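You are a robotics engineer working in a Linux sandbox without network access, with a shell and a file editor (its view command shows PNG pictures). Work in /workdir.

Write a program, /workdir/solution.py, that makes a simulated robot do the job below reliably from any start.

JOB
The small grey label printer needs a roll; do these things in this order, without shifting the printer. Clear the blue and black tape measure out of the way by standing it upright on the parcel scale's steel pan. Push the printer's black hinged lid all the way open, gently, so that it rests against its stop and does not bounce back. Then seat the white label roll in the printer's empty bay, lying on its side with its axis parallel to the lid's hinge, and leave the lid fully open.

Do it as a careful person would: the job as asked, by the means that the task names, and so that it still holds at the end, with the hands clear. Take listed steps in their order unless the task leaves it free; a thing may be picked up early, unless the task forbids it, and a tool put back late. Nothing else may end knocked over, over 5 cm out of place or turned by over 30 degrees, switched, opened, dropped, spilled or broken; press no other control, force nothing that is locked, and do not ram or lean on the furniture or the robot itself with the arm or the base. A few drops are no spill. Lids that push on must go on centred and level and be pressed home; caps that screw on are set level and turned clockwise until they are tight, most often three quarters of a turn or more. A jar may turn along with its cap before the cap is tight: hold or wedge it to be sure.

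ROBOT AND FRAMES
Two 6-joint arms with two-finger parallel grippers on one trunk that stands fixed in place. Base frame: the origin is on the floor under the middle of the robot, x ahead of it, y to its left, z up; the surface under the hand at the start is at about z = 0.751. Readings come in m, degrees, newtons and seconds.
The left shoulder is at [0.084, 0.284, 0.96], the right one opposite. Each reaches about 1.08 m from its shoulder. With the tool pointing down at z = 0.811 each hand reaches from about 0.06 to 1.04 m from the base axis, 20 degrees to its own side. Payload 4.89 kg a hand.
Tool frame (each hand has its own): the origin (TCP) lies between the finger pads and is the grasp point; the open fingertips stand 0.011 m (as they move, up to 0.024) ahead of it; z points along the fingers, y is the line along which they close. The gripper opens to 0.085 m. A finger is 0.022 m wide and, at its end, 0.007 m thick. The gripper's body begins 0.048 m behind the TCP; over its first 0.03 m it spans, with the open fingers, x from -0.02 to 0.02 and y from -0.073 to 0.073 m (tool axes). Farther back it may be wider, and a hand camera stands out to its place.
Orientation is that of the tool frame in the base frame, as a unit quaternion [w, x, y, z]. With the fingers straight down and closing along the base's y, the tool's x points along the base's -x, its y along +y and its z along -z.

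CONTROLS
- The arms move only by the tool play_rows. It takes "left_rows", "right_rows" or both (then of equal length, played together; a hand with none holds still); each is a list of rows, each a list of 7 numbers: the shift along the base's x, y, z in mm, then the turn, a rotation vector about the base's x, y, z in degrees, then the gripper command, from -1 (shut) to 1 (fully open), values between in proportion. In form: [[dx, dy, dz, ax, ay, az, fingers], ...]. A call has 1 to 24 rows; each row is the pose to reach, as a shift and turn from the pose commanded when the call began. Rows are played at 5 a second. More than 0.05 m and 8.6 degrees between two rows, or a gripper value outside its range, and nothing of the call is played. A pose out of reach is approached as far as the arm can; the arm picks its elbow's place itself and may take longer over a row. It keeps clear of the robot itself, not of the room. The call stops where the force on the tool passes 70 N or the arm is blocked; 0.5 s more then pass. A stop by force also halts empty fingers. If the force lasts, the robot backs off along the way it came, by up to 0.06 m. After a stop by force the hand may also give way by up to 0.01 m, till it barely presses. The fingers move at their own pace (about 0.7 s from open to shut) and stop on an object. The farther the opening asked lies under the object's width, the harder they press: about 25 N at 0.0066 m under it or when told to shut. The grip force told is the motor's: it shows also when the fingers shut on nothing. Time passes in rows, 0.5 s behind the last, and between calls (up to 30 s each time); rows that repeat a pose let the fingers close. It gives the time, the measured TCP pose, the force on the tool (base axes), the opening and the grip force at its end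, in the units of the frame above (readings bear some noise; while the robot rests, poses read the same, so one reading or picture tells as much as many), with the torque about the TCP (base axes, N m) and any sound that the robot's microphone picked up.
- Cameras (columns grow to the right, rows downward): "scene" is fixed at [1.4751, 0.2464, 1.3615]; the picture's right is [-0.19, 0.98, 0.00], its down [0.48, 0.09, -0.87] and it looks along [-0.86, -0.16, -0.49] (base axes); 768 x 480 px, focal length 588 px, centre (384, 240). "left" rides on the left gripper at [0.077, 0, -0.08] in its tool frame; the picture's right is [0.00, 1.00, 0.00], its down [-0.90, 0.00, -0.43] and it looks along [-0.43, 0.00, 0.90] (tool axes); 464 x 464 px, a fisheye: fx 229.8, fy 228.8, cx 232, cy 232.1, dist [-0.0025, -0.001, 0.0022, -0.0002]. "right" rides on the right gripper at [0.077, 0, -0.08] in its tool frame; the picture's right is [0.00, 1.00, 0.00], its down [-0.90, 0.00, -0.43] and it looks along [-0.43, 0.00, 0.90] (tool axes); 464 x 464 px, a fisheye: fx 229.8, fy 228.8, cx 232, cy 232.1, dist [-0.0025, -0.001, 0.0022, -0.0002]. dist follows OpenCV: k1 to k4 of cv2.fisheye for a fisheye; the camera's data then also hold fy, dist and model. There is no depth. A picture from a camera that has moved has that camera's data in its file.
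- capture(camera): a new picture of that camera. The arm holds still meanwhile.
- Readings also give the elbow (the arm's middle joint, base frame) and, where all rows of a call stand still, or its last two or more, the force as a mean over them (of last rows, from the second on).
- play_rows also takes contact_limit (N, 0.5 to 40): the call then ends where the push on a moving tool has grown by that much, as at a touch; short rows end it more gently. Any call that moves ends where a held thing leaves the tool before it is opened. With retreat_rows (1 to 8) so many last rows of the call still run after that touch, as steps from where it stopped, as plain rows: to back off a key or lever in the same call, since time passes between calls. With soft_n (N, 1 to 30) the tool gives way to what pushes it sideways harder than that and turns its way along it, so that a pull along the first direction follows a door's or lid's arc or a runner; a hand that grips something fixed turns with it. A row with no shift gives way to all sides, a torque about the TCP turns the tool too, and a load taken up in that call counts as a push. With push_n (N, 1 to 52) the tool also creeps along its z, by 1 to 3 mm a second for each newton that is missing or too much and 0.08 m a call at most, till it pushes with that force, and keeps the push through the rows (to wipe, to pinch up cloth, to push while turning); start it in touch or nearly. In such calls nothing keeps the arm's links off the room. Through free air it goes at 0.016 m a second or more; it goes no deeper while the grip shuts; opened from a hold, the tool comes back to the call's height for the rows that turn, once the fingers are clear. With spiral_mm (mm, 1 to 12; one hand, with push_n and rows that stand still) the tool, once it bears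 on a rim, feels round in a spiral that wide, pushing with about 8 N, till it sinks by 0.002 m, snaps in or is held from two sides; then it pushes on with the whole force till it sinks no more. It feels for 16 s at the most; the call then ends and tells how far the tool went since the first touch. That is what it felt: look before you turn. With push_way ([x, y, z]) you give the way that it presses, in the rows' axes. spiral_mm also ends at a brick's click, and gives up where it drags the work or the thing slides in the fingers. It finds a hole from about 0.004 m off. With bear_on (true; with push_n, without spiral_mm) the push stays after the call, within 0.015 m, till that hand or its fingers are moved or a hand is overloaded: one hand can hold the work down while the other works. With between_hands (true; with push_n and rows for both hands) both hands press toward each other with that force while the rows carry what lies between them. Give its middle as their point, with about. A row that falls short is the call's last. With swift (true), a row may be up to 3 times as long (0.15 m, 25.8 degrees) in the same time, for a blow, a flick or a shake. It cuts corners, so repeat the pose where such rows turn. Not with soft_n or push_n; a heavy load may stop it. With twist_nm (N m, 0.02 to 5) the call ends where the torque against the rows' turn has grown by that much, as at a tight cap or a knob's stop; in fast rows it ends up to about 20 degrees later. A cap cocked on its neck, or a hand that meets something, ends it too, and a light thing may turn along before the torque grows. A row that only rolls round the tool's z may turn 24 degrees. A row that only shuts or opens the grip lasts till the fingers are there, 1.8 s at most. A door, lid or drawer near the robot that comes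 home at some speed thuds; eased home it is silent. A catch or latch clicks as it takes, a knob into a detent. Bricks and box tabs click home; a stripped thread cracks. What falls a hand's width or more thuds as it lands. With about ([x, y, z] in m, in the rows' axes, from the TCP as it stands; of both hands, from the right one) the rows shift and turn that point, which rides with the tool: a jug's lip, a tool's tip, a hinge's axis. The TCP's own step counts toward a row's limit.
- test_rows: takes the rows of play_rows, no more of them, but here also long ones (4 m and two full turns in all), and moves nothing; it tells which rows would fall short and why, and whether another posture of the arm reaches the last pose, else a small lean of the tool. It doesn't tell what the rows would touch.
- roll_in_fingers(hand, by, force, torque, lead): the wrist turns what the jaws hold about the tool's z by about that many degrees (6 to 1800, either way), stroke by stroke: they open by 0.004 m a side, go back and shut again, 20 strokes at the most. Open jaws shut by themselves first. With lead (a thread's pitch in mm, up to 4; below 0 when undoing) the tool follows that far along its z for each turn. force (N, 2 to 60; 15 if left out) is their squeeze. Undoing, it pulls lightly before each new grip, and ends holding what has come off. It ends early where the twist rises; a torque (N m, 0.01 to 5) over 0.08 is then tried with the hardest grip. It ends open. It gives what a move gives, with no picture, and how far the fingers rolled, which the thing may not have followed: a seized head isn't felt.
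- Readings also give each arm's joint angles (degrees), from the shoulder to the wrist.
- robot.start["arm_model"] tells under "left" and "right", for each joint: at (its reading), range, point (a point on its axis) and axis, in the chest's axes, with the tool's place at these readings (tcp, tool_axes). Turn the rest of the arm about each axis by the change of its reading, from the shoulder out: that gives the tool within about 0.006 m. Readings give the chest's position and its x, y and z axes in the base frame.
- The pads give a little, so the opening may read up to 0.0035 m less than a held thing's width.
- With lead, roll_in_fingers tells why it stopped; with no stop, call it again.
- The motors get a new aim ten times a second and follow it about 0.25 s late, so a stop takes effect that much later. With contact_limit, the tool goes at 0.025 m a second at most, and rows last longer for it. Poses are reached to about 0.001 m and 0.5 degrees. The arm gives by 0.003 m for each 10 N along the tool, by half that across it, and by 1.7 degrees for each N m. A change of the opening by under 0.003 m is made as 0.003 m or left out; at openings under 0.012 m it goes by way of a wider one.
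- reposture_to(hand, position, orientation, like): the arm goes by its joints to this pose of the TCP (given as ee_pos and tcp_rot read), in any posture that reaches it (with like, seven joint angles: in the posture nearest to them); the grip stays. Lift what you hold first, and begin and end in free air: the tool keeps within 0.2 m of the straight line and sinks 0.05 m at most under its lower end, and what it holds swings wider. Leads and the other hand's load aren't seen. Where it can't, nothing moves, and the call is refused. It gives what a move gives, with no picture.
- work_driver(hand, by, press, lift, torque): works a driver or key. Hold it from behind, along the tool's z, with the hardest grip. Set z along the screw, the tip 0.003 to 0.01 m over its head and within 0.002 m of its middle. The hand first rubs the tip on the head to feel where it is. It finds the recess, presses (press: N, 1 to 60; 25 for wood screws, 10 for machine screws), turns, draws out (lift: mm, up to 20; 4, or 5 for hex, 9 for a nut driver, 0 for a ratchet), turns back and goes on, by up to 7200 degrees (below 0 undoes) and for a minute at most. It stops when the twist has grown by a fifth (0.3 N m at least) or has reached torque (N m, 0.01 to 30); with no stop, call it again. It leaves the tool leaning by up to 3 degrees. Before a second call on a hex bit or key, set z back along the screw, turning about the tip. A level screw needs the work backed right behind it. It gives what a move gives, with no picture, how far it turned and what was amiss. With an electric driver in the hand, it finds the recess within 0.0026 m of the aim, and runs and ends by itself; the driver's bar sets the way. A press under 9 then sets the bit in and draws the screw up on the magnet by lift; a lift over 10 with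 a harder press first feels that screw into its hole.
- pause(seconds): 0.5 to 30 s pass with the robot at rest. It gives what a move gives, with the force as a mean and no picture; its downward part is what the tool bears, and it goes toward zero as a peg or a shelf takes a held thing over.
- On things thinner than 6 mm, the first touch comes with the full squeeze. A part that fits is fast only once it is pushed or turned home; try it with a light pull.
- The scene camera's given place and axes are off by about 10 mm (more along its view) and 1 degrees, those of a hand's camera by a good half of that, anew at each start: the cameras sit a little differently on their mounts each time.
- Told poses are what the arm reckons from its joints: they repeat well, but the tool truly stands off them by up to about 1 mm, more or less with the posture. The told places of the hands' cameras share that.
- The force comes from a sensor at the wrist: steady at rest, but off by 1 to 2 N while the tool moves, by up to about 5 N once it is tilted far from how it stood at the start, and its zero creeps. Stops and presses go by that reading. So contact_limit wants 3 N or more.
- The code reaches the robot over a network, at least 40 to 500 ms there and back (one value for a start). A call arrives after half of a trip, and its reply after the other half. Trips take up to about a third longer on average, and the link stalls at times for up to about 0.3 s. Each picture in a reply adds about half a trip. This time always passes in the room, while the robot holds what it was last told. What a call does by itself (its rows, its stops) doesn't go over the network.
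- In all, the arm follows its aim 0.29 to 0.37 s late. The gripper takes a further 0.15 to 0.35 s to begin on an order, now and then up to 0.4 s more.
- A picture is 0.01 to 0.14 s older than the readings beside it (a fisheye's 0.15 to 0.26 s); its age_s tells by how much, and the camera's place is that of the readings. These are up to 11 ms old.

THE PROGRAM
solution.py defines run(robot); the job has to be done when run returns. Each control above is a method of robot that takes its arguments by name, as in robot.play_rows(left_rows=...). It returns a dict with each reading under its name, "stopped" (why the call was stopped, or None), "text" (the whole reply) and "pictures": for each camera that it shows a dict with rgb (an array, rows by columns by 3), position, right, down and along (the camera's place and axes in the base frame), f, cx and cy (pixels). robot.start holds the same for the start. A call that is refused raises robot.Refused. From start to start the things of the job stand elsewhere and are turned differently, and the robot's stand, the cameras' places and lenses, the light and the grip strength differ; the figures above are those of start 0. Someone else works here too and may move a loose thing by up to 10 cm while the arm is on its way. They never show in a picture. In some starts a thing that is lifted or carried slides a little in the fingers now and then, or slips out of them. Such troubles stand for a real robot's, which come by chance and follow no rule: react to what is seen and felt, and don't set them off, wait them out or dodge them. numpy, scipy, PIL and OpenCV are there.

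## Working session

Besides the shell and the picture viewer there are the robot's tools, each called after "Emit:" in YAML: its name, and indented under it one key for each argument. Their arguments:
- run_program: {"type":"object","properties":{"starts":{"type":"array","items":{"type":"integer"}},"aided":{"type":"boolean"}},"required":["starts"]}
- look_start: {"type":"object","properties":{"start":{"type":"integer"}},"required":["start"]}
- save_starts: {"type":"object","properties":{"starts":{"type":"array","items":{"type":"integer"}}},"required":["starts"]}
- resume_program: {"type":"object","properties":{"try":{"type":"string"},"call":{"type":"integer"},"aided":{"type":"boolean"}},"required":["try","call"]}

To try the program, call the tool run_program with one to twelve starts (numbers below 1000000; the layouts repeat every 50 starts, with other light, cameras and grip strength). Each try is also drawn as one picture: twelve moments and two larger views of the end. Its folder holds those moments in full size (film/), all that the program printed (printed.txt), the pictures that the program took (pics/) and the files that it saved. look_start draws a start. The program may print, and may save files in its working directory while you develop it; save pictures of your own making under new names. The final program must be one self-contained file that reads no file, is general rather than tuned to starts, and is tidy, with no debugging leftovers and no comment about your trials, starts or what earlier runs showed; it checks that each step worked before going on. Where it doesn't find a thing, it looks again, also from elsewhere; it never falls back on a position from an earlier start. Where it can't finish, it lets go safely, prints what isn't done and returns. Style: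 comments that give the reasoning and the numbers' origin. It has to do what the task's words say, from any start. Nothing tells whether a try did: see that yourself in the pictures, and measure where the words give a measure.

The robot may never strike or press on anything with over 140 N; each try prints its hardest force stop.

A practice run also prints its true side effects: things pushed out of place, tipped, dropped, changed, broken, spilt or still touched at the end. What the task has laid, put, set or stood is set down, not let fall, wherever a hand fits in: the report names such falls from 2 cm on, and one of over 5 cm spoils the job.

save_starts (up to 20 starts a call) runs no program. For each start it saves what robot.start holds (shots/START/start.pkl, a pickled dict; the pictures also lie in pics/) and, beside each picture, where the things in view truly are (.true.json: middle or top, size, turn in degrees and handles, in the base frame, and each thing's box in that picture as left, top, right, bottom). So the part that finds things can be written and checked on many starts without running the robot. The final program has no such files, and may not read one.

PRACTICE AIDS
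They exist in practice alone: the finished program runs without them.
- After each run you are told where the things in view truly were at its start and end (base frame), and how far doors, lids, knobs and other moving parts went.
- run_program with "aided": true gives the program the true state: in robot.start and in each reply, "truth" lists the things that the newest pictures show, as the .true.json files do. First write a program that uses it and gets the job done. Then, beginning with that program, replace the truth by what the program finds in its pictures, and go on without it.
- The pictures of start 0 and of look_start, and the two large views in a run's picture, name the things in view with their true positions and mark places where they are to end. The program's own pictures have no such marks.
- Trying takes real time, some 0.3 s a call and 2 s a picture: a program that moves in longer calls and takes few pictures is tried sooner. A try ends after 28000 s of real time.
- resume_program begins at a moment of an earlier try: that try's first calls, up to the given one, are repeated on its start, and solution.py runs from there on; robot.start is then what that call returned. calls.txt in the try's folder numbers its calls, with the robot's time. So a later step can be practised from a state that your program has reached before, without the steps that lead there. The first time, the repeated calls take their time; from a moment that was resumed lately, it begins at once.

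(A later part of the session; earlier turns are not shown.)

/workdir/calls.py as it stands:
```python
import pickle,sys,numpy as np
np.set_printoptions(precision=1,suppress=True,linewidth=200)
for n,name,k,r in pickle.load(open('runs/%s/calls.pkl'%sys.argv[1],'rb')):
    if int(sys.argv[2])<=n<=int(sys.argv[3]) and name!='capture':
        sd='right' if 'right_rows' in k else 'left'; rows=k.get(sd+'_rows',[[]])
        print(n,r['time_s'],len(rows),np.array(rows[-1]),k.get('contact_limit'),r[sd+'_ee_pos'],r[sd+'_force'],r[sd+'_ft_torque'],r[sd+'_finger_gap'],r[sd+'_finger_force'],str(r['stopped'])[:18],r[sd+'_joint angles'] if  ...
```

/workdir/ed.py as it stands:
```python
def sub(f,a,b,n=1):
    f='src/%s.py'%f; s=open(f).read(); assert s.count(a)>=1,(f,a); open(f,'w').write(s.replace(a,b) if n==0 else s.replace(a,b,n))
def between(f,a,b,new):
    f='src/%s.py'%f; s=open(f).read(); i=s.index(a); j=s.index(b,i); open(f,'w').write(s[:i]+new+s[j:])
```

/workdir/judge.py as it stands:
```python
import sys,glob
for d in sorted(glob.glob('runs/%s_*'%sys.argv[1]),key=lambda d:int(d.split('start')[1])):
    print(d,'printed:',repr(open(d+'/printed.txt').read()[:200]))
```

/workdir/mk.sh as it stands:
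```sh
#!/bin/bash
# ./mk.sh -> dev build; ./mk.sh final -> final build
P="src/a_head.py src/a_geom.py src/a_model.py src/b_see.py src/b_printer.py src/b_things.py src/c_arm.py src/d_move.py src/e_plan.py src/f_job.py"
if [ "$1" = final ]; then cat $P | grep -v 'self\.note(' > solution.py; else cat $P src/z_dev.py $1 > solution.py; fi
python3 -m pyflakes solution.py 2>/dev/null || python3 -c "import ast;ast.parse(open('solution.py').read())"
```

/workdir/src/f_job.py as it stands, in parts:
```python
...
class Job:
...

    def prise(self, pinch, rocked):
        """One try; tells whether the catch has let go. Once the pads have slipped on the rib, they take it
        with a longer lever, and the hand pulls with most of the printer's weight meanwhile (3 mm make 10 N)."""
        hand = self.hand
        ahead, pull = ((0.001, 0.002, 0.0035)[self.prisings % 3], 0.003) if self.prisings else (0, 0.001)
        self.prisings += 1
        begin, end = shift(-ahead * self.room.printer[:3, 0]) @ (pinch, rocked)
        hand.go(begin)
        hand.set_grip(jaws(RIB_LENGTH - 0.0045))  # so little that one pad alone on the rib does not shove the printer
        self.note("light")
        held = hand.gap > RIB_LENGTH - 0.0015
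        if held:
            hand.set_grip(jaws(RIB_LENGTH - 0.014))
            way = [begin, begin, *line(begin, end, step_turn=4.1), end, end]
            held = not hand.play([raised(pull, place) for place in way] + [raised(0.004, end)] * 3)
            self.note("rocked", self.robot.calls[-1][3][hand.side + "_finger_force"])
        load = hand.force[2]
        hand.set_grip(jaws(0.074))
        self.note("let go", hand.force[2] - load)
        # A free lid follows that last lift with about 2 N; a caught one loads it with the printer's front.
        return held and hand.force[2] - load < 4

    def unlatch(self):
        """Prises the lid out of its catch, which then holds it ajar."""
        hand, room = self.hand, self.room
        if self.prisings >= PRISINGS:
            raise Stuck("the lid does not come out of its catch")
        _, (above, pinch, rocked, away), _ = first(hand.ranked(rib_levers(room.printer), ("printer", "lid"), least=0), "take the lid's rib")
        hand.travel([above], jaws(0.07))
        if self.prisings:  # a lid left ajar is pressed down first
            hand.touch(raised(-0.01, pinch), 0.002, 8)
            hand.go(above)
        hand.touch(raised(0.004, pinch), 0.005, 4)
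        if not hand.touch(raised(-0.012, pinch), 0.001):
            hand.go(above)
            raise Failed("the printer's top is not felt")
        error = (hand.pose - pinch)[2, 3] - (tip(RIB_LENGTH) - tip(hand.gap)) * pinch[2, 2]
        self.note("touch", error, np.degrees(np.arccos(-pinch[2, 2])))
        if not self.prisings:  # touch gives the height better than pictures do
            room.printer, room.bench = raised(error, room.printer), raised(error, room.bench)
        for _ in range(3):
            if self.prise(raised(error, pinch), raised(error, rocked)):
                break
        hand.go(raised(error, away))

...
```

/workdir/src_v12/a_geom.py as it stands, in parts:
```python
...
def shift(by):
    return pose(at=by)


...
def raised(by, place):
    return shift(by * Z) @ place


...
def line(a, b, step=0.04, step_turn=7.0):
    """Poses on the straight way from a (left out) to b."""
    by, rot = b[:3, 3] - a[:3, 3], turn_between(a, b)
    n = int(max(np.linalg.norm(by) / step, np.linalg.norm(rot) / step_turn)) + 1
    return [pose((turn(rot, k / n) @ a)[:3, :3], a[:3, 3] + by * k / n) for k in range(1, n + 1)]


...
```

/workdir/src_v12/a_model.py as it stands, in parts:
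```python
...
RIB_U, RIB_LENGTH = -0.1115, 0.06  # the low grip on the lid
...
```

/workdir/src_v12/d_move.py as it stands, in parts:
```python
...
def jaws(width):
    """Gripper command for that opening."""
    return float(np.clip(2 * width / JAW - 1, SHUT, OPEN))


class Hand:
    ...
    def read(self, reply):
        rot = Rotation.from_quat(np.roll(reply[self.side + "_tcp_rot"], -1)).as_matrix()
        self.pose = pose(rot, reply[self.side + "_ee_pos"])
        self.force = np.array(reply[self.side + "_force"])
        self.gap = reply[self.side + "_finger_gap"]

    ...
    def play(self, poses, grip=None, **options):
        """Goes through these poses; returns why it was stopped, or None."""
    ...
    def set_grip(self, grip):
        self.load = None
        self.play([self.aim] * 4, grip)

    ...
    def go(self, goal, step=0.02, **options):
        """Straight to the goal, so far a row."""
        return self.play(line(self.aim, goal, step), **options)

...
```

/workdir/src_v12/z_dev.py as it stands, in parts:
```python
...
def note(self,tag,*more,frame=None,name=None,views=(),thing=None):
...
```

Emit:
run_program:
  starts: [20001,20104,20205,20313,20414,20518,20627,20731,20834,20940,21043,21148]

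```text
start 20001: the program ran to its end; ended at 388 s after 126 calls; force stops 0; side effects: none; picture: runs/073_start20001/film.png
truly, at the start (base frame, m): tape measure middle [0.872, 0.262, 0.905], turned -88.0 degrees; scale platter top [0.83, -0.07, 0.809], turned -88.0 degrees; printer lid middle [0.871, 0.262, 0.867], turned to -0.0 degrees (shut 0.0, open 100.0); label roll middle [0.457, -0.162, 0.788], turned 20.0 degrees; bench lamp switch middle [0.489, 0.485, 1.141], turned to 8.0 degrees (shut -8.0, open 8.0); daylight lamp box middle [0.547, -0.291, 0.861], turned -88.0 degrees; short carton flap middle [0.8, -0.337, 1.045], turned to 120.0 degrees (shut 0.0, open 120.0); tare button middle [0.668, -0.138, 0.796], slid to -0.0 (shut 0.0, open 0.003); scale switch middle [0.671, -0.203, 0.796], turned to 8.0 degrees (shut -8.0, open 8.0); cleaning rag middle [0.369, 0.364, 0.749], its own corners [[0.227, 0.406, 0.749], [0.229, 0.402, 0.751], [0.485, 0.447, 0.751], [0.485, 0.449, 0.749]], 52% lying open; print button middle [0.756, 0.303, 0.875], slid to -0.0 (shut 0.0, open 0.003); daylight lamp box middle [0.55, -0.426, 0.861], turned -83.0 degrees; printer switch middle [0.759, 0.213, 0.875], turned to -8.0 degrees (shut -8.0, open 8.0); parcel scale middle [0.8, -0.071, 0.78], turned -88.0 degrees; daylight lamp box middle [0.746, -0.412, 0.872], turned 2.0 degrees
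truly, at the end (base frame, m): tape measure middle [0.825, -0.065, 0.842], turned -146.0 degrees; scale platter top [0.83, -0.07, 0.809], turned -88.0 degrees; printer lid middle [0.944, 0.266, 0.927], turned to 100.0 degrees (shut 0.0, open 100.0); label roll middle [0.867, 0.26, 0.807], turned 92.0 degrees; long carton flap middle [0.662, -0.607, 1.05], turned to 120.0 degrees (shut 0.0, open 120.0); daylight lamp box middle [0.55, -0.426, 0.861], turned -83.0 degrees; daylight lamp box middle [0.558, -0.56, 0.861], turned -92.0 degrees; daylight lamp box middle [0.561, -0.69, 0.861], turned -85.0 degrees
truly, parts that move: printer lid turns from 0 (shut) to 100 (open) degrees: -0 at the start, -0 to 100 on the way, 100 at the end; bench lamp switch turns from -8 (shut) to 8 (open) degrees: 8 at the start, 8 to 8 on the way, 8 at the end; short carton flap turns from 0 (shut) to 120 (open) degrees: 120 at the start, 120 to 120 on the way, 120 at the end; tare button slides from 0 (shut) to 3 (open) mm: -0 at the start, -0 to -0 on the way, -0 at the end; scale switch turns from -8 (shut) to 8 (open) degrees: 8 at the start, 8 to 8 on the way, 8 at the end; print button slides from 0 (shut) to 3 (open) mm: -0 at the start, -0 to -0 on the way, -0 at the end; printer switch turns from -8 (shut) to 8 (open) degrees: -8 at the start, -8 to -8 on the way, -8 at the end; long carton flap turns from 0 (shut) to 120 (open) degrees: 120 at the start, 120 to 120 on the way, 120 at the end

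start 20104: the program ran to its end; ended at 377 s after 127 calls; force stops 0; side effects: none; picture: runs/073_start20104/film.png
truly, at the start (base frame, m): tape measure middle [0.944, 0.177, 0.909], turned -85.0 degrees; scale platter top [0.877, -0.225, 0.812], turned 3.0 degrees; printer lid middle [0.942, 0.177, 0.87], turned to -0.0 degrees (shut 0.0, open 100.0); label roll middle [0.51, -0.106, 0.791], turned -164.0 degrees; bench lamp switch middle [0.551, 0.383, 1.145], turned to 8.0 degrees (shut -8.0, open 8.0); daylight lamp box middle [0.644, -0.39, 0.864], turned -85.0 degrees; print button middle [0.826, 0.212, 0.879], slid to -0.0 (shut 0.0, open 0.003); cleaning rag middle [0.436, 0.256, 0.753], its own corners [[0.293, 0.291, 0.752], [0.295, 0.288, 0.754], [0.548, 0.344, 0.754], [0.548, 0.346, 0.752]], 52% lying open
truly, at the end (base frame, m): tape measure middle [0.827, -0.181, 0.846], turned -176.0 degrees; scale platter top [0.877, -0.225, 0.812], turned 3.0 degrees; printer lid middle [1.015, 0.182, 0.93], turned to 100.0 degrees (shut 0.0, open 100.0); label roll middle [0.937, 0.18, 0.81], turned -86.0 degrees; daylight lamp box middle [0.653, -0.524, 0.864], turned -80.0 degrees; long carton flap middle [0.773, -0.7, 1.054], turned to 120.0 degrees (shut 0.0, open 120.0)
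truly, parts that move: printer lid turns from 0 (shut) to 100 (open) degrees: -0 at the start, -0 to 100 on the way, 100 at the end; bench lamp switch turns from -8 (shut) to 8 (open) degrees: 8 at the start, 8 to 8 on the way, 8 at the end; print button slides from 0 (shut) to 3 (open) mm: -0 at the start, -0 to -0 on the way, -0 at the end; long carton flap turns from 0 (shut) to 120 (open) degrees: 120 at the start, 120 to 120 on the way, 120 at the end; printer switch turns from -8 (shut) to 8 (open) degrees: -8 at the start, -8 to -8 on the way, -8 at the end; long carton flap turns from 0 (shut) to 120 (open) degrees: -0.2 at the start, -0.2 to -0.2 on the way, -0.2 at the end; long carton flap turns from 0 (shut) to 120 (open) degrees: 120 at the start, 120 to 120 on the way, 120 at the end; short carton flap turns from 0 (shut) to 120 (open) degrees: 120 at the start, 120 to 120 on the way, 120 at the end

start 20205: the program ran to its end; ended at 411 s after 125 calls; force stops 0; side effects: none; picture: runs/073_start20205/film.png
truly, at the start (base frame, m): tape measure middle [0.923, 0.067, 0.909], turned -97.0 degrees; scale platter top [0.804, -0.329, 0.813], turned -100.0 degrees; printer lid middle [0.921, 0.067, 0.87], turned to -0.0 degrees (shut 0.0, open 100.0); label roll middle [0.341, -0.079, 0.792], turned -104.0 degrees; bench lamp switch middle [0.579, 0.347, 1.145], turned to 8.0 degrees (shut -8.0, open 8.0); short carton flap middle [0.759, -0.514, 1.049], turned to 120.0 degrees (shut 0.0, open 120.0); daylight lamp box middle [0.516, -0.429, 0.865], turned -97.0 degrees; tare button middle [0.632, -0.362, 0.8], slid to -0.0 (shut 0.0, open 0.003); scale switch middle [0.621, -0.426, 0.8], turned to 8.0 degrees (shut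 -8.0, open 8.0); print button middle [0.814, 0.125, 0.879], slid to -0.0 (shut 0.0, open 0.003); daylight lamp box middle [0.499, -0.563, 0.865], turned -92.0 degrees; printer switch middle [0.804, 0.036, 0.879], turned to -8.0 degrees (shut -8.0, open 8.0); daylight lamp box middle [0.694, -0.58, 0.876], turned -7.0 degrees
truly, at the end (base frame, m): tape measure middle [0.758, -0.221, 0.846], turned 164.0 degrees; scale platter top [0.804, -0.329, 0.813], turned -100.0 degrees; printer lid middle [0.994, 0.06, 0.931], turned to 100.0 degrees (shut 0.0, open 100.0); label roll middle [0.917, 0.067, 0.811], turned -96.0 degrees; bench lamp switch middle [0.579, 0.347, 1.145], turned to 8.0 degrees (shut -8.0, open 8.0); long carton flap middle [0.581, -0.759, 1.054], turned to 120.0 degrees (shut 0.0, open 120.0); daylight lamp box middle [0.499, -0.563, 0.865], turned -92.0 degrees; short carton flap middle [0.759, -0.514, 1.049], turned to 120.0 degrees (shut 0.0, open 120.0); daylight lamp box middle [0.516, -0.429, 0.865], turned -97.0 degrees; daylight lamp box middle [0.486, -0.697, 0.865], turned -101.0 degrees
truly, parts that move: printer lid turns from 0 (shut) to 100 (open) degrees: -0 at the start, -0 to 100 on the way, 100 at the end; bench lamp switch turns from -8 (shut) to 8 (open) degrees: 8 at the start, 8 to 8 on the way, 8 at the end; short carton flap turns from 0 (shut) to 120 (open) degrees: 120 at the start, 120 to 120 on the way, 120 at the end; tare button slides from 0 (shut) to 3 (open) mm: -0 at the start, -0 to -0 on the way, -0 at the end; scale switch turns from -8 (shut) to 8 (open) degrees: 8 at the start, 8 to 8 on the way, 8 at the end; print button slides from 0 (shut) to 3 (open) mm: -0 at the start, -0 to -0 on the way, -0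 at the end; printer switch turns from -8 (shut) to 8 (open) degrees: -8 at the start, -8 to -8 on the way, -8 at the end; long carton flap turns from 0 (shut) to 120 (open) degrees: 120 at the start, 120 to 120 on the way, 120 at the end

start 20313: the program ran to its end; ended at 336 s after 125 calls; force stops 0; side effects: none; picture: runs/073_start20313/film.png
truly, at the start (base frame, m): tape measure middle [0.687, -0.065, 0.907], turned 52.0 degrees; scale platter top [0.933, 0.161, 0.81], turned 52.0 degrees; printer lid middle [0.688, -0.066, 0.868], turned to -0.0 degrees (shut 0.0, open 100.0); label roll middle [0.96, -0.207, 0.789], turned 58.0 degrees; long carton flap middle [0.697, 0.435, 0.997], turned to -0.2 degrees (shut 0.0, open 120.0); long carton flap middle [0.791, 0.361, 0.997], turned to -0.2 degrees (shut 0.0, open 120.0); label printer plug middle [0.588, -0.289, 0.822], turned 142.0 degrees; print button middle [0.749, -0.171, 0.876], slid to -0.0 (shut 0.0, open 0.003); printer switch middle [0.805, -0.1, 0.877], turned to -8.0 degrees (shut -8.0, open 8.0); label printer cord middle [0.629, -0.209, 0.76]; packed carton middle [0.744, 0.398, 0.873], turned 52.0 degrees; label printer middle [0.753, -0.117, 0.813], turned 52.0 degrees
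truly, at the end (base frame, m): tape measure middle [0.88, 0.08, 0.844], turned 54.0 degrees; scale platter top [0.933, 0.161, 0.81], turned 52.0 degrees; printer lid middle [0.63, -0.022, 0.928], turned to 99.8 degrees (shut 0.0, open 100.0); label roll middle [0.691, -0.069, 0.808], turned 52.0 degrees; long carton flap middle [0.697, 0.435, 0.997], turned to -0.2 degrees (shut 0.0, open 120.0)
truly, parts that move: printer lid turns from 0 (shut) to 100 (open) degrees: -0 at the start, -0 to 100 on the way, 99.8 at the end; long carton flap turns from 0 (shut) to 120 (open) degrees: -0.2 at the start, -0.2 to -0.2 on the way, -0.2 at the end; long carton flap turns from 0 (shut) to 120 (open) degrees: -0.2 at the start, -0.2 to -0.2 on the way, -0.2 at the end; print button slides from 0 (shut) to 3 (open) mm: -0 at the start, -0 to -0 on the way, -0 at the end; printer switch turns from -8 (shut) to 8 (open) degrees: -8 at the start, -8 to -8 on the way, -8 at the end; long carton flap turns from 0 (shut) to 120 (open) degrees: -0.2 at the start, -0.2 to -0.2 on the way, -0.2 at the end; tare button slides from 0 (shut) to 3 (open) mm: -0 at the start, -0 to -0 on the way, -0 at the end; scale switch turns from -8 (shut) to 8 (open) degrees: 8 at the start, 8 to 8 on the way, 8 at the end

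start 20414: the program ran to its end; ended at 400 s after 129 calls; force stops 0; side effects: none; picture: runs/073_start20414/film.png
truly, at the start (base frame, m): tape measure middle [0.846, 0.19, 0.915], turned -88.0 degrees; scale platter top [0.802, -0.158, 0.819], turned -88.0 degrees; printer lid middle [0.845, 0.19, 0.876], turned to -0.0 degrees (shut 0.0, open 100.0); label roll middle [0.261, -0.136, 0.798], turned 163.0 degrees; bench lamp switch middle [0.464, 0.414, 1.151], turned to 8.0 degrees (shut -8.0, open 8.0); daylight lamp box middle [0.52, -0.362, 0.871], turned -88.0 degrees; print button middle [0.73, 0.23, 0.885], slid to -0.0 (shut 0.0, open 0.003); printer switch middle [0.733, 0.141, 0.885], turned to -8.0 degrees (shut -8.0, open 8.0); tare button middle [0.64, -0.225, 0.806], slid to -0.0 (shut 0.0, open 0.003); short carton flap middle [0.773, -0.409, 1.055], turned to 120.0 degrees (shut 0.0, open 120.0)
truly, at the end (base frame, m): tape measure middle [0.796, -0.15, 0.852], turned -147.0 degrees; scale platter top [0.802, -0.158, 0.819], turned -88.0 degrees; printer lid middle [0.917, 0.197, 0.937], turned to 100.0 degrees (shut 0.0, open 100.0); label roll middle [0.84, 0.19, 0.817], turned -87.0 degrees; long carton flap middle [0.634, -0.679, 1.06], turned to 120.0 degrees (shut 0.0, open 120.0); daylight lamp box middle [0.523, -0.497, 0.871], turned -83.0 degrees; daylight lamp box middle [0.52, -0.362, 0.871], turned -88.0 degrees; daylight lamp box middle [0.531, -0.632, 0.871], turned -92.0 degrees; short carton flap middle [0.773, -0.409, 1.055], turned to 120.0 degrees (shut 0.0, open 120.0)
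truly, parts that move: printer lid turns from 0 (shut) to 100 (open) degrees: -0 at the start, -0 to 100 on the way, 100 at the end; bench lamp switch turns from -8 (shut) to 8 (open) degrees: 8 at the start, 8 to 8 on the way, 8 at the end; print button slides from 0 (shut) to 3 (open) mm: -0 at the start, -0 to -0 on the way, -0 at the end; printer switch turns from -8 (shut) to 8 (open) degrees: -8 at the start, -8 to -8 on the way, -8 at the end; tare button slides from 0 (shut) to 3 (open) mm: -0 at the start, -0 to -0 on the way, -0 at the end; short carton flap turns from 0 (shut) to 120 (open) degrees: 120 at the start, 120 to 120 on the way, 120 at the end; long carton flap turns from 0 (shut) to 120 (open) degrees: 120 at the start, 120 to 120 on the way, 120 at the end; long carton flap turns from 0 (shut) to 120 (open) degrees: 120 at the start, 120 to 120 on the way, 120 at the end

start 20518: the program ran to its end; ended at 361 s after 126 calls; force stops 0; side effects: none; picture: runs/073_start20518/film.png
truly, at the start (base frame, m): tape measure middle [0.89, 0.088, 0.902], turned -95.0 degrees; scale platter top [0.806, -0.235, 0.805], turned -95.0 degrees; printer lid middle [0.889, 0.088, 0.863], turned to -0.0 degrees (shut 0.0, open 100.0); label roll middle [0.477, -0.08, 0.784], turned 11.0 degrees; bench lamp switch middle [0.539, 0.359, 1.138], turned to 8.0 degrees (shut -8.0, open 8.0); daylight lamp box middle [0.497, -0.418, 0.857], turned -95.0 degrees; short carton flap middle [0.742, -0.496, 1.042], turned to 120.0 degrees (shut 0.0, open 120.0); tare button middle [0.637, -0.282, 0.793], slid to -0.0 (shut 0.0, open 0.003); scale switch middle [0.631, -0.347, 0.793], turned to 8.0 degrees (shut -8.0, open 8.0);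 print button middle [0.78, 0.144, 0.872], slid to -0.0 (shut 0.0, open 0.003); daylight lamp box middle [0.482, -0.552, 0.857], turned -90.0 degrees; printer switch middle [0.772, 0.054, 0.872], turned to -8.0 degrees (shut -8.0, open 8.0); daylight lamp box middle [0.678, -0.564, 0.868], turned -5.0 degrees; parcel scale middle [0.776, -0.233, 0.776], turned -95.0 degrees; cleaning rag middle [0.404, 0.255, 0.746], its own corners [[0.269, 0.314, 0.745], [0.27, 0.31, 0.747], [0.53, 0.322, 0.747], [0.53, 0.324, 0.745]], 52% lying open; label printer middle [0.807, 0.096, 0.808], turned -95.0 degrees
truly, at the end (base frame, m): tape measure middle [0.803, -0.229, 0.839], turned 146.0 degrees; scale platter top [0.806, -0.235, 0.805], turned -95.0 degrees; printer lid middle [0.962, 0.083, 0.923], turned to 100.0 degrees (shut 0.0, open 100.0); label roll middle [0.885, 0.092, 0.803], turned 85.0 degrees; long carton flap middle [0.57, -0.746, 1.047], turned to 120.0 degrees (shut 0.0, open 120.0); short carton flap middle [0.742, -0.496, 1.042], turned to 120.0 degrees (shut 0.0, open 120.0); daylight lamp box middle [0.482, -0.552, 0.857], turned -90.0 degrees; daylight lamp box middle [0.497, -0.418, 0.857], turned -95.0 degrees; daylight lamp box middle [0.473, -0.687, 0.857], turned -99.0 degrees
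truly, parts that move: printer lid turns from 0 (shut) to 100 (open) degrees: -0 at the start, -0 to 100 on the way, 100 at the end; bench lamp switch turns from -8 (shut) to 8 (open) degrees: 8 at the start, 8 to 8 on the way, 8 at the end; short carton flap turns from 0 (shut) to 120 (open) degrees: 120 at the start, 120 to 120 on the way, 120 at the end; tare button slides from 0 (shut) to 3 (open) mm: -0 at the start, -0 to -0 on the way, -0 at the end; scale switch turns from -8 (shut) to 8 (open) degrees: 8 at the start, 8 to 8 on the way, 8 at the end; print button slides from 0 (shut) to 3 (open) mm: -0 at the start, -0 to -0 on the way, -0 at the end; printer switch turns from -8 (shut) to 8 (open) degrees: -8 at the start, -8 to -8 on the way, -8 at the end; long carton flap turns from 0 (shut) to 120 (open) degrees: 120 at the start, 120 to 120 on the way, 120 at the end

start 20627: the program ran to its end; ended at 353 s after 126 calls; force stops 0; side effects: none; picture: runs/073_start20627/film.png
truly, at the start (base frame, m): tape measure middle [0.851, 0.139, 0.904], turned -91.0 degrees; scale platter top [0.702, -0.11, 0.807], turned 2.0 degrees; printer lid middle [0.849, 0.139, 0.865], turned to -0.0 degrees (shut 0.0, open 100.0); label roll middle [0.476, 0.118, 0.786], turned -127.0 degrees; cleaning rag middle [0.354, 0.272, 0.747], its own corners [[0.216, 0.322, 0.747], [0.217, 0.318, 0.749], [0.475, 0.347, 0.749], [0.476, 0.349, 0.747]], 52% lying open; daylight lamp box middle [0.493, -0.393, 0.859], turned -91.0 degrees; short carton flap middle [0.743, -0.454, 1.043], turned to 120.0 degrees (shut 0.0, open 120.0); parcel scale middle [0.703, -0.14, 0.778], turned 2.0 degrees; printer switch middle [0.735, 0.097, 0.874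], turned to -8.0 degrees (shut -8.0, open 8.0); print button middle [0.737, 0.187, 0.873], slid to -0.0 (shut 0.0, open 0.003); tare button middle [0.77, -0.272, 0.795], slid to -0.0 (shut 0.0, open 0.003)
truly, at the end (base frame, m): tape measure middle [0.703, -0.11, 0.841], turned -118.0 degrees; scale platter top [0.702, -0.11, 0.807], turned 2.0 degrees; printer lid middle [0.923, 0.139, 0.925], turned to 100.0 degrees (shut 0.0, open 100.0); label roll middle [0.845, 0.142, 0.805], turned -91.0 degrees; long carton flap middle [0.588, -0.715, 1.048], turned to 120.0 degrees (shut 0.0, open 120.0); short carton flap middle [0.743, -0.454, 1.043], turned to 120.0 degrees (shut 0.0, open 120.0); daylight lamp box middle [0.488, -0.528, 0.859], turned -86.0 degrees; daylight lamp box middle [0.493, -0.393, 0.859], turned -91.0 degrees; daylight lamp box middle [0.488, -0.663, 0.859], turned -95.0 degrees
truly, parts that move: printer lid turns from 0 (shut) to 100 (open) degrees: -0 at the start, -0 to 100 on the way, 100 at the end; short carton flap turns from 0 (shut) to 120 (open) degrees: 120 at the start, 120 to 120 on the way, 120 at the end; printer switch turns from -8 (shut) to 8 (open) degrees: -8 at the start, -8 to -8 on the way, -8 at the end; print button slides from 0 (shut) to 3 (open) mm: -0 at the start, -0 to -0 on the way, -0 at the end; tare button slides from 0 (shut) to 3 (open) mm: -0 at the start, -0 to -0 on the way, -0 at the end; long carton flap turns from 0 (shut) to 120 (open) degrees: 120 at the start, 120 to 120 on the way, 120 at the end; long carton flap turns from 0 (shut) to 120 (open) degrees: 120 at the start, 120 to 120 on the way, 120 at the end; scale switch turns from -8 (shut) to 8 (open) degrees: 8 at the start, 8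 to 8 on the way, 8 at the end

start 20731: the program ran to its end; ended at 379 s after 127 calls; force stops 0; side effects: none; picture: runs/073_start20731/film.png
truly, at the start (base frame, m): tape measure middle [0.876, 0.244, 0.913], turned -84.0 degrees; scale platter top [0.855, -0.09, 0.817], turned -84.0 degrees; printer lid middle [0.874, 0.243, 0.875], turned to -0.0 degrees (shut 0.0, open 100.0); label roll middle [0.475, -0.131, 0.796], turned 167.0 degrees; bench lamp switch middle [0.479, 0.441, 1.149], turned to 8.0 degrees (shut -8.0, open 8.0); daylight lamp box middle [0.588, -0.329, 0.869], turned -84.0 degrees; short carton flap middle [0.843, -0.359, 1.053], turned to 120.0 degrees (shut 0.0, open 120.0); tare button middle [0.699, -0.169, 0.804], slid to -0.0 (shut 0.0, open 0.003); scale switch middle [0.705, -0.234, 0.804], turned to 8.0 degrees (shut -8.0, open 8.0); daylight lamp box middle [0.6, -0.464, 0.869], turned -79.0 degrees; print button middle [0.757, 0.277, 0.883], slid to -0.0 (shut 0.0, open 0.003)
truly, at the end (base frame, m): tape measure middle [0.856, -0.089, 0.85], turned -164.0 degrees; scale platter top [0.855, -0.09, 0.817], turned -84.0 degrees; printer lid middle [0.947, 0.252, 0.935], turned to 100.0 degrees (shut 0.0, open 100.0); label roll middle [0.87, 0.243, 0.815], turned -84.0 degrees; long carton flap middle [0.723, -0.637, 1.058], turned to 120.0 degrees (shut 0.0, open 120.0); daylight lamp box middle [0.6, -0.464, 0.869], turned -79.0 degrees; daylight lamp box middle [0.617, -0.598, 0.869], turned -88.0 degrees; daylight lamp box middle [0.588, -0.329, 0.869], turned -84.0 degrees
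truly, parts that move: printer lid turns from 0 (shut) to 100 (open) degrees: -0 at the start, -0 to 100 on the way, 100 at the end; bench lamp switch turns from -8 (shut) to 8 (open) degrees: 8 at the start, 8 to 8 on the way, 8 at the end; short carton flap turns from 0 (shut) to 120 (open) degrees: 120 at the start, 120 to 120 on the way, 120 at the end; tare button slides from 0 (shut) to 3 (open) mm: -0 at the start, -0 to -0 on the way, -0 at the end; scale switch turns from -8 (shut) to 8 (open) degrees: 8 at the start, 8 to 8 on the way, 8 at the end; print button slides from 0 (shut) to 3 (open) mm: -0 at the start, -0 to -0 on the way, -0 at the end; long carton flap turns from 0 (shut) to 120 (open) degrees: 120 at the start, 120 to 120 on the way, 120 at the end; printer switch turns from -8 (shut) to 8 (open) degrees: -8 at the start, -8 to -8 on the way, -8 at the end

start 20834: the program ran to its end; ended at 365 s after 124 calls; force stops 0; side effects: none; picture: runs/073_start20834/film.png
truly, at the start (base frame, m): tape measure middle [0.898, 0.074, 0.906], turned -95.0 degrees; scale platter top [0.794, -0.238, 0.81], turned -103.0 degrees; printer lid middle [0.896, 0.075, 0.868], turned to -0.0 degrees (shut 0.0, open 100.0); label roll middle [0.516, -0.041, 0.789], turned -62.0 degrees; bench lamp switch middle [0.545, 0.343, 1.142], turned to 8.0 degrees (shut -8.0, open 8.0); daylight lamp box middle [0.508, -0.435, 0.862], turned -95.0 degrees; short carton flap middle [0.753, -0.511, 1.046], turned to 120.0 degrees (shut 0.0, open 120.0); tare button middle [0.62, -0.261, 0.797], slid to -0.0 (shut 0.0, open 0.003); scale switch middle [0.605, -0.325, 0.797], turned to 8.0 degrees (shut -8.0, open 8.0)
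truly, at the end (base frame, m): tape measure middle [0.792, -0.234, 0.843], turned 138.0 degrees; scale platter top [0.794, -0.238, 0.81], turned -103.0 degrees; printer lid middle [0.97, 0.066, 0.928], turned to 100.0 degrees (shut 0.0, open 100.0); label roll middle [0.893, 0.078, 0.808], turned -95.0 degrees; bench lamp switch middle [0.545, 0.343, 1.142], turned to 8.0 degrees (shut -8.0, open 8.0); long carton flap middle [0.584, -0.762, 1.051], turned to 120.0 degrees (shut 0.0, open 120.0); short carton flap middle [0.753, -0.511, 1.046], turned to 120.0 degrees (shut 0.0, open 120.0); daylight lamp box middle [0.495, -0.569, 0.862], turned -90.0 degrees; daylight lamp box middle [0.508, -0.435, 0.862], turned -95.0 degrees; daylight lamp box middle [0.486, -0.704, 0.862], turned -99.0 degrees
truly, parts that move: printer lid turns from 0 (shut) to 100 (open) degrees: -0 at the start, -0 to 100 on the way, 100 at the end; bench lamp switch turns from -8 (shut) to 8 (open) degrees: 8 at the start, 8 to 8 on the way, 8 at the end; short carton flap turns from 0 (shut) to 120 (open) degrees: 120 at the start, 120 to 120 on the way, 120 at the end; tare button slides from 0 (shut) to 3 (open) mm: -0 at the start, -0 to -0 on the way, -0 at the end; scale switch turns from -8 (shut) to 8 (open) degrees: 8 at the start, 8 to 8 on the way, 8 at the end; long carton flap turns from 0 (shut) to 120 (open) degrees: 120 at the start, -0.2 to 120 on the way, 120 at the end; printer switch turns from -8 (shut) to 8 (open) degrees: -8 at the start, -8 to -8 on the way, -8 at the end; print button slides from 0 (shut) to 3 (open) mm: -0 at the start, -0 to -0 on the way, -0 at the end

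start 20940: the program ran to its end; ended at 368 s after 123 calls; force stops 0; side effects: none; picture: runs/073_start20940/film.png
truly, at the start (base frame, m): tape measure middle [0.849, 0.191, 0.898], turned -87.0 degrees; scale platter top [0.691, -0.071, 0.8], turned 8.0 degrees; printer lid middle [0.847, 0.191, 0.859], turned to -0.0 degrees (shut 0.0, open 100.0); label roll middle [0.251, 0.008, 0.78], turned 90.0 degrees; bench lamp switch middle [0.464, 0.412, 1.134], turned to 8.0 degrees (shut -8.0, open 8.0); short carton flap middle [0.781, -0.408, 1.038], turned to 120.0 degrees (shut 0.0, open 120.0); daylight lamp box middle [0.527, -0.364, 0.853], turned -87.0 degrees; parcel scale middle [0.696, -0.101, 0.771], turned 8.0 degrees; print button middle [0.732, 0.231, 0.868], slid to -0.0 (shut 0.0, open 0.003); printer switch middle [0.736, 0.141, 0.868], turned to -8.0 degrees (shut -8.0, open 8.0)
truly, at the end (base frame, m): tape measure middle [0.69, -0.066, 0.833], turned -115.0 degrees; scale platter top [0.691, -0.071, 0.8], turned 8.0 degrees; printer lid middle [0.92, 0.196, 0.919], turned to 100.0 degrees (shut 0.0, open 100.0); label roll middle [0.842, 0.193, 0.799], turned 93.0 degrees; long carton flap middle [0.645, -0.679, 1.042], turned to 120.0 degrees (shut 0.0, open 120.0); daylight lamp box middle [0.532, -0.499, 0.853], turned -82.0 degrees; short carton flap middle [0.781, -0.408, 1.038], turned to 120.0 degrees (shut 0.0, open 120.0); daylight lamp box middle [0.527, -0.364, 0.853], turned -87.0 degrees; daylight lamp box middle [0.541, -0.633, 0.853], turned -91.0 degrees
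truly, parts that move: printer lid turns from 0 (shut) to 100 (open) degrees: -0 at the start, -0 to 100 on the way, 100 at the end; bench lamp switch turns from -8 (shut) to 8 (open) degrees: 8 at the start, 8 to 8 on the way, 8 at the end; short carton flap turns from 0 (shut) to 120 (open) degrees: 120 at the start, 120 to 120 on the way, 120 at the end; print button slides from 0 (shut) to 3 (open) mm: -0 at the start, -0 to -0 on the way, -0 at the end; printer switch turns from -8 (shut) to 8 (open) degrees: -8 at the start, -8 to -8 on the way, -8 at the end; long carton flap turns from 0 (shut) to 120 (open) degrees: 120 at the start, 120 to 120 on the way, 120 at the end; tare button slides from 0 (shut) to 3 (open) mm: -0 at the start, -0 to -0 on the way, -0 at the end; scale switch turns from -8 (shut) to 8 (open) degrees: 8 at the start, 8 to 8 on the way, 8 at the end

start 21043: the program ran to its end; ended at 381 s after 128 calls; force stops 0; side effects: none; picture: runs/073_start21043/film.png
truly, at the start (base frame, m): tape measure middle [0.869, 0.205, 0.91], turned -92.0 degrees; scale platter top [0.801, -0.123, 0.814], turned -92.0 degrees; printer lid middle [0.867, 0.205, 0.871], turned to -0.0 degrees (shut 0.0, open 100.0); label roll middle [0.536, -0.058, 0.793], turned -89.0 degrees; bench lamp switch middle [0.504, 0.457, 1.146], turned to 8.0 degrees (shut -8.0, open 8.0); print button middle [0.756, 0.254, 0.88], slid to -0.0 (shut 0.0, open 0.003); daylight lamp box middle [0.502, -0.321, 0.866], turned -92.0 degrees; printer switch middle [0.752, 0.164, 0.88], turned to -8.0 degrees (shut -8.0, open 8.0); short carton flap middle [0.75, -0.387, 1.05], turned to 120.0 degrees (shut 0.0, open 120.0); cleaning rag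 middle [0.374, 0.346, 0.754], its own corners [[0.237, 0.398, 0.754], [0.238, 0.394, 0.755], [0.496, 0.419, 0.755], [0.497, 0.421, 0.754]], 52% lying open; tare button middle [0.634, -0.178, 0.801], slid to -0.0 (shut 0.0, open 0.003); label printer plug middle [0.819, 0.444, 0.826], turned -2.0 degrees; label printer middle [0.785, 0.208, 0.816], turned -92.0 degrees
truly, at the end (base frame, m): tape measure middle [0.795, -0.118, 0.847], turned -150.0 degrees; scale platter top [0.801, -0.123, 0.814], turned -92.0 degrees; printer lid middle [0.94, 0.202, 0.932], turned to 100.0 degrees (shut 0.0, open 100.0); label roll middle [0.863, 0.21, 0.812], turned -92.0 degrees; bench lamp switch middle [0.504, 0.457, 1.146], turned to 8.0 degrees (shut -8.0, open 8.0); long carton flap middle [0.592, -0.645, 1.055], turned to 120.0 degrees (shut 0.0, open 120.0); daylight lamp box middle [0.494, -0.456, 0.866], turned -87.0 degrees; daylight lamp box middle [0.492, -0.591, 0.866], turned -96.0 degrees; short carton flap middle [0.75, -0.387, 1.05], turned to 120.0 degrees (shut 0.0, open 120.0); daylight lamp box middle [0.502, -0.321, 0.866], turned -92.0 degrees; daylight lamp box middle [0.484, -0.721, 0.866], turned -89.0 degrees
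truly, parts that move: printer lid turns from 0 (shut) to 100 (open) degrees: -0 at the start, -0 to 100 on the way, 100 at the end; bench lamp switch turns from -8 (shut) to 8 (open) degrees: 8 at the start, 8 to 8 on the way, 8 at the end; print button slides from 0 (shut) to 3 (open) mm: -0 at the start, -0 to -0 on the way, -0 at the end; printer switch turns from -8 (shut) to 8 (open) degrees: -8 at the start, -8 to -8 on the way, -8 at the end; short carton flap turns from 0 (shut) to 120 (open) degrees: 120 at the start, 120 to 120 on the way, 120 at the end; tare button slides from 0 (shut) to 3 (open) mm: -0 at the start, -0 to -0 on the way, -0 at the end; long carton flap turns from 0 (shut) to 120 (open) degrees: 120 at the start, 120 to 120 on the way, 120 at the end; scale switch turns from -8 (shut) to 8 (open) degrees: 8 at the start, 8 to 8 on the way, 8 at the end

start 21148: the program ran to its end; ended at 361 s after 126 calls; force stops 0; side effects: none; picture: runs/073_start21148/film.png
truly, at the start (base frame, m): tape measure middle [0.878, 0.166, 0.913], turned -90.0 degrees; scale platter top [0.825, -0.165, 0.816], turned -90.0 degrees; printer lid middle [0.876, 0.166, 0.874], turned to -0.0 degrees (shut 0.0, open 100.0); label roll middle [0.52, 0.022, 0.795], turned -151.0 degrees; bench lamp switch middle [0.501, 0.4, 1.149], turned to 8.0 degrees (shut -8.0, open 8.0); print button middle [0.763, 0.21, 0.882], slid to -0.0 (shut 0.0, open 0.003); printer switch middle [0.763, 0.12, 0.883], turned to -8.0 degrees (shut -8.0, open 8.0); daylight lamp box middle [0.536, -0.377, 0.868], turned -90.0 degrees
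truly, at the end (base frame, m): tape measure middle [0.828, -0.166, 0.85], turned -170.0 degrees; scale platter top [0.825, -0.165, 0.816], turned -90.0 degrees; printer lid middle [0.949, 0.168, 0.934], turned to 100.0 degrees (shut 0.0, open 100.0); label roll middle [0.872, 0.171, 0.814], turned -89.0 degrees; long carton flap middle [0.642, -0.696, 1.057], turned to 120.0 degrees (shut 0.0, open 120.0); daylight lamp box middle [0.535, -0.512, 0.868], turned -85.0 degrees; daylight lamp box middle [0.536, -0.377, 0.868], turned -90.0 degrees; daylight lamp box middle [0.539, -0.647, 0.868], turned -94.0 degrees; short carton flap middle [0.788, -0.431, 1.052], turned to 120.0 degrees (shut 0.0, open 120.0)
truly, parts that move: printer lid turns from 0 (shut) to 100 (open) degrees: -0 at the start, -0 to 100 on the way, 100 at the end; bench lamp switch turns from -8 (shut) to 8 (open) degrees: 8 at the start, 8 to 8 on the way, 8 at the end; print button slides from 0 (shut) to 3 (open) mm: -0 at the start, -0 to -0 on the way, -0 at the end; printer switch turns from -8 (shut) to 8 (open) degrees: -8 at the start, -8 to -8 on the way, -8 at the end; long carton flap turns from 0 (shut) to 120 (open) degrees: 120 at the start, 120 to 120 on the way, 120 at the end; short carton flap turns from 0 (shut) to 120 (open) degrees: 120 at the start, 120 to 120 on the way, 120 at the end; tare button slides from 0 (shut) to 3 (open) mm: -0 at the start, -0 to -0 on the way, -0 at the end; scale switch turns from -8 (shut) to 8 (open) degrees: 8 at the start, 8 to 8 on the way, 8 at the end
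```

```bash
cd /workdir; python3 judge.py 073; ls runs/073_start20001
```

```text
runs/073_start20001 printed: ''
runs/073_start20104 printed: ''
runs/073_start20205 printed: ''
runs/073_start20313 printed: ''
runs/073_start20414 printed: ''
runs/073_start20518 printed: ''
runs/073_start20627 printed: ''
runs/073_start20731 printed: ''
runs/073_start20834 printed: ''
runs/073_start20940 printed: ''
runs/073_start21043 printed: ''
runs/073_start21148 printed: ''
calls.txt
film
film.png
pics
printed.txt
solution.py
```

```bash
cd /workdir; sed -n 44,90p runs/073_start20414/calls.txt | cut -c1-130; ./mk.sh
```

```text
44 155.8 s play_rows
45 156.1 s capture
46 161.3 s play_rows
47 163.2 s play_rows
48 166.3 s play_rows
49 168.0 s play_rows
50 169.2 s play_rows
51 171.7 s play_rows
52 173.4 s play_rows
53 176.6 s play_rows
54 178.7 s play_rows
55 180.0 s play_rows
56 184.0 s play_rows
57 185.2 s play_rows
58 186.3 s play_rows
59 190.5 s play_rows
60 192.4 s play_rows
61 193.5 s play_rows
62 197.5 s play_rows
63 198.6 s play_rows
64 202.3 s play_rows
65 203.4 s play_rows
66 207.3 s play_rows
67 208.3 s play_rows
68 212.9 s play_rows
69 214.0 s play_rows
70 219.7 s play_rows
71 225.5 s play_rows
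72 228.0 s play_rows
73 229.3 s pause
74 230.8 s play_rows
75 232.4 s play_rows
76 233.9 s play_rows
77 235.4 s play_rows
78 236.9 s play_rows
79 238.4 s play_rows
80 239.9 s play_rows
81 241.3 s play_rows
82 242.8 s play_rows
83 244.4 s play_rows
84 245.9 s play_rows
85 247.4 s play_rows
86 248.9 s play_rows
87 251.2 s play_rows
88 252.7 s play_rows
89 255.6 s play_rows
90 255.9 s capture
```

Emit:
run_program:
  starts: [20414]
  aided: true

```text
start 20414: the program ran to its end; ended at 388 s after 125 calls; force stops 0; side effects: none; picture: runs/074_start20414/film.png
truly, at the start (base frame, m): tape measure middle [0.846, 0.19, 0.915], turned -88.0 degrees; scale platter top [0.802, -0.158, 0.819], turned -88.0 degrees; printer lid middle [0.845, 0.19, 0.876], turned to -0.0 degrees (shut 0.0, open 100.0); label roll middle [0.261, -0.136, 0.798], turned 163.0 degrees; bench lamp switch middle [0.464, 0.414, 1.151], turned to 8.0 degrees (shut -8.0, open 8.0); daylight lamp box middle [0.52, -0.362, 0.871], turned -88.0 degrees; print button middle [0.73, 0.23, 0.885], slid to -0.0 (shut 0.0, open 0.003); printer switch middle [0.733, 0.141, 0.885], turned to -8.0 degrees (shut -8.0, open 8.0); tare button middle [0.64, -0.225, 0.806], slid to -0.0 (shut 0.0, open 0.003); short carton flap middle [0.773, -0.409, 1.055], turned to 120.0 degrees (shut 0.0, open 120.0)
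truly, at the end (base frame, m): tape measure middle [0.797, -0.15, 0.852], turned -146.0 degrees; scale platter top [0.802, -0.158, 0.819], turned -88.0 degrees; printer lid middle [0.917, 0.195, 0.937], turned to 100.0 degrees (shut 0.0, open 100.0); label roll middle [0.84, 0.192, 0.817], turned -87.0 degrees; long carton flap middle [0.634, -0.679, 1.06], turned to 120.0 degrees (shut 0.0, open 120.0); daylight lamp box middle [0.523, -0.497, 0.871], turned -83.0 degrees; daylight lamp box middle [0.52, -0.362, 0.871], turned -88.0 degrees; daylight lamp box middle [0.531, -0.632, 0.871], turned -92.0 degrees; short carton flap middle [0.773, -0.409, 1.055], turned to 120.0 degrees (shut 0.0, open 120.0)
truly, parts that move: printer lid turns from 0 (shut) to 100 (open) degrees: -0 at the start, -0 to 100 on the way, 100 at the end; bench lamp switch turns from -8 (shut) to 8 (open) degrees: 8 at the start, 8 to 8 on the way, 8 at the end; print button slides from 0 (shut) to 3 (open) mm: -0 at the start, -0 to -0 on the way, -0 at the end; printer switch turns from -8 (shut) to 8 (open) degrees: -8 at the start, -8 to -8 on the way, -8 at the end; tare button slides from 0 (shut) to 3 (open) mm: -0 at the start, -0 to -0 on the way, -0 at the end; short carton flap turns from 0 (shut) to 120 (open) degrees: 120 at the start, 120 to 120 on the way, 120 at the end; long carton flap turns from 0 (shut) to 120 (open) degrees: 120 at the start, 120 to 120 on the way, 120 at the end; long carton flap turns from 0 (shut) to 120 (open) degrees: 120 at the start, 120 to 120 on the way, 120 at the end
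```

```bash
cd /workdir; grep -v 'glimpse\|found\|near' runs/074*/notes.txt | cut -c1-150
```

```text
#0 0s first err at rib [ 3.  -4.4 -7. ] -1.73 lid -0.0
#4 0s survey err at rib [-2.8  2.3  3.2] -0.53 lid -0.0 60
#7 0s survey err at rib [-0.4 -1.   2.1] -0.47 lid -0.0 120
#9 0s survey err at rib [-0.3 -0.2  0.2] -0.13 lid -0.0 180
#11 0s survey err at rib [-0.2 -0.1 -0.2] -0.1 lid -0.0 220
#14 0s survey err at rib [-0.1  0.1 -0.2] -0.05 lid -0.0 277
#16 0s pan scal at [-0.122 -0.338 -0.057] up [0. 0. 1.] merit [] err [-7.5 -5.6 -0.2] 2.0 tilt None 0.8235
#28 89s grip lid -0.0 [0. 0. 0.] [0. 0. 0.] F [-0.4  0.2  0.5] gap 0.0319 30.0
#32 113s down lid -0.0 [0. 0. 0.] [0. 0. 0.] F [-1.5 -0.2 -1.5] gap 0.0319 0.0004
#36 0s pan scal at [-0.122 -0.339 -0.057] up [0. 0. 1.] merit [] err [-7.  -5.5 -0.2] 2.0 tilt None 0.7506
#45 0s check err at rib [ 0.2 -0.1 -0.2] -0.15 lid -0.0 60 0.0
#49 167s touch lid -0.0 [0. 0. 0.] [0. 0. 0.] F [ 0.2 -0.7  0.8] gap 0.0701 -0.0006 8.3789
#51 170s light lid 0.0 [0. 0. 0.] [0. 0. 0.] F [ 0.   0.2 -0.1] gap 0.0604
#53 175s rocked lid 2.7 [-1.  2.  0.] [-1.  0.  1.] F [-1.9  3.3 -2. ] gap 0.0604 41.2
#54 178s let go lid 2.6 [-1.  3.  0.] [-1.  0.  0.] F [-0.9 -0.5  0.2] gap 0.0748 2.2
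#60 191s probe lid 3.3 [-1.  3.  0.] [-1.  0.  0.] F [-2.  -1.3 -0.6] gap 0.0852 1.75 0.0029
#63 197s probe lid 2.7 [-1.  3.  0.] [-1.  0.  0.] F [-2.3 -0.7  0. ] gap 0.0852 0.85 0.0038
#66 204s probe lid 3.1 [-1.  3.  0.] [-1.  0.  0.] F [-3.1 -2.1 -0.3] gap 0.0852 1.3 0.0039
#66 204s entry lid 3.1 [-1.  3.  0.] [-1.  0.  0.] F [-3.1 -2.1 -0.3] gap 0.0852 0.0039 [1 0] [45 54 75 50]
#69 218s arc None lid 94.7 [-1.  3.  0.] [-1.  0.  0.] F [-2.5 -0.1  0.4] gap 0.0852
#82 237s stop lid 100.0 [-1.  3.  0.] [-1.  0.  0.] F [-6.2 -0.2  0.8] gap 0.0852 101.0
#86 0s check err at rib [ 0.3  0.3 -0.8] -0.02 lid 100.0 58 102.0
#97 278s grip lid 100.0 [-1.  3.  0.] [-1.  0.  0.] F [-0.2  0.3  0.4] gap 0.0796 12.0
#102 319s seat lid 100.0 [-1.  3.  0.] [-1.  0.  0.] F [-1.  -0.  -3.3] gap 0.0796 0.0002
#107 0s check err at rib [ 0.3  0.3 -0.8] -0.02 lid 100.0 60 101.0
#110 0s check err at rib [ 0.3  0.3 -0.8] -0.02 lid 100.0 59 102.0
#112 0s check err at rib [ 0.3  0.3 -0.8] -0.02 lid 100.0 59 101.0
#112 0s bay roll at [-0.066 -0.    -0.059] up [0. 0. 1.] merit [0.84 1.67 0.83] err [ 0.4  0.2 -0.8] -0.0 tilt 15 1
#114 0s check err at rib [ 0.3  0.3 -0.8] -0.02 lid 100.0 60 101.0
#116 0s pan scal at [-0.123 -0.345 -0.057] up [0. 0. 1.] merit [] err [-2.5 -0.1 -0.8] 0.0 tilt None 0.6465
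#125 388s end lid 100.0 [-1.  3.  0.] [-1.  0.  0.] F [ 0.3 -0.6 -0.1] gap 0.084
```

```bash
cd /workdir; python3 - <<'E'
import pickle,glob,numpy as np
G={}
for f in sorted(glob.glob('runs/*/calls.pkl')):
    try: C=pickle.load(open(f,'rb'))
    except Exception: continue
    v=[max(r['left_finger_force'],r['right_finger_force']) for n,name,k,r in C if 'left_finger_force' in r]
    if v and max(v)>15: G[int(f.split('start')[1].split('/')[0])]=round(max(v))
print(len(G),sorted((g,s) for s,g in G.items()))
E
python3 calls.py 074_start20414 50 54 | cut -c1-200
```

```text
84 [(20, 55), (21, 31), (21, 135), (21, 202), (22, 23), (22, 77), (22, 103), (22, 2005), (23, 13), (23, 104), (23, 122), (23, 124), (24, 2), (24, 112), (24, 324), (25, 0), (25, 35), (25, 54), (25, 63), (25, 106), (25, 108), (25, 137), (25, 334), (26, 136), (26, 163), (26, 213), (26, 300), (27, 117), (28, 1), (28, 51), (29, 115), (30, 50), (30, 60), (31, 68), (31, 119), (31, 130), (31, 131), (32, 19), (32, 27), (32, 126), (32, 304), (33, 69), (33, 84), (34, 7), (34, 52), (34, 64), (34, 81), (34, 116), (34, 118), (34, 128), (35, 74), (35, 102), (35, 114), (35, 121), (35, 139), (35, 203), (36, 14), (36, 120), (37, 4), (37, 132), (38, 3), (38, 113), (38, 125), (38, 201), (39, 44), (39, 101), (39, 133), (39, 134), (39, 205), (40, 109), (40, 129), (40, 169), (41, 18), (41, 20), (41, 127), (41, 219), (42, 107), (42, 138), (43, 5), (43, 57), (43, 105), (43, 20414), (44, 10), (44, 111)]
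50 167.8 1 [ 0.4 -0.3  2.8  0.1  0.1  0.5  0.6] None [0.7847, 0.1861, 0.9028] [-0.3, -0.7, 0.0] [0.09, -0.07, -0.01] 0.0701 0.0 None 
51 170.3 4 [0.  0.  0.  0.  0.  0.  0.3] None [0.7847, 0.1863, 0.9031] [0.0, 0.2, -0.1] [-0.32, -0.1, -0.3] 0.0604 25.8 None 
52 172.1 4 [0.  0.  0.  0.  0.  0.  0.1] None [0.7848, 0.1865, 0.9031] [0.0, 2.8, 0.0] [-0.33, -0.07, -0.08] 0.0604 41.7 None 
53 175.2 11 [ -3.2  -0.4   5.6   1.4 -13.9  -0.5   0.1] None [0.7813, 0.1867, 0.907] [-2.0, 3.2, -2.0] [-0.34, 0.09, -0.34] 0.0604 41.2 None 
54 177.8 4 [0.  0.  0.  0.  0.  0.  0.7] None [0.7812, 0.1868, 0.907] [-0.9, -0.5, 0.2] [0.05, -0.13, -0.01] 0.0748 0.0 None 
```

```bash
cd /workdir; cat > e_tmp.py <<'E'
from ed import *
between('f_job','    def prise(','    def unlatch(','''    def prise(self, pinch, rocked):
        """One try; tells whether the catch has let go. Once the pads have slipped on the rib, they take it harder
        and with a longer lever, and the hand pulls with most of the printer's weight meanwhile (3 mm make 10 N)."""
        hand = self.hand
        ahead, pull = ((0.001, 0.002, 0.0035)[self.prisings % 3], 0.003) if self.prisings else (0, 0.001)
        squeeze = 23 + 5 * self.prisings  # enough for a catch of 20 N; a needlessly hard pinch would turn the printer
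        self.prisings += 1
        begin, end = shift(-ahead * self.room.printer[:3, 0]) @ (pinch, rocked)
        hand.go(begin)
        for under in 0.0045, 0.008, 0.014:  # at first so little that one pad alone on the rib does not shove the printer
            hand.set_grip(jaws(RIB_LENGTH - under))
            self.note("light", hand.squeeze)
            held = hand.gap > RIB_LENGTH - 0.0015
            if not held or hand.squeeze > squeeze:
                break
        if held:
            way = [begin, begin, *line(begin, end, step_turn=4.1), end, end]
            held = not hand.play([raised(pull, place) for place in way] + [raised(0.004, end)] * 3)
            self.note("rocked", hand.squeeze)
        load = hand.force[2]
        hand.set_grip(jaws(0.074))
        self.note("let go", hand.force[2] - load)
        # A free lid follows that last lift with about 2 N; a caught one loads it with the printer's front.
        return held and hand.force[2] - load < 4

''')
sub('d_move','''        self.gap = reply[self.side + "_finger_gap"]''','''        self.gap, self.squeeze = reply[self.side + "_finger_gap"], reply[self.side + "_finger_force"]''')
E
python3 e_tmp.py; ./mk.sh; awk 'length>140' src/[a-f]*.py
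```

```text
(no output)
```

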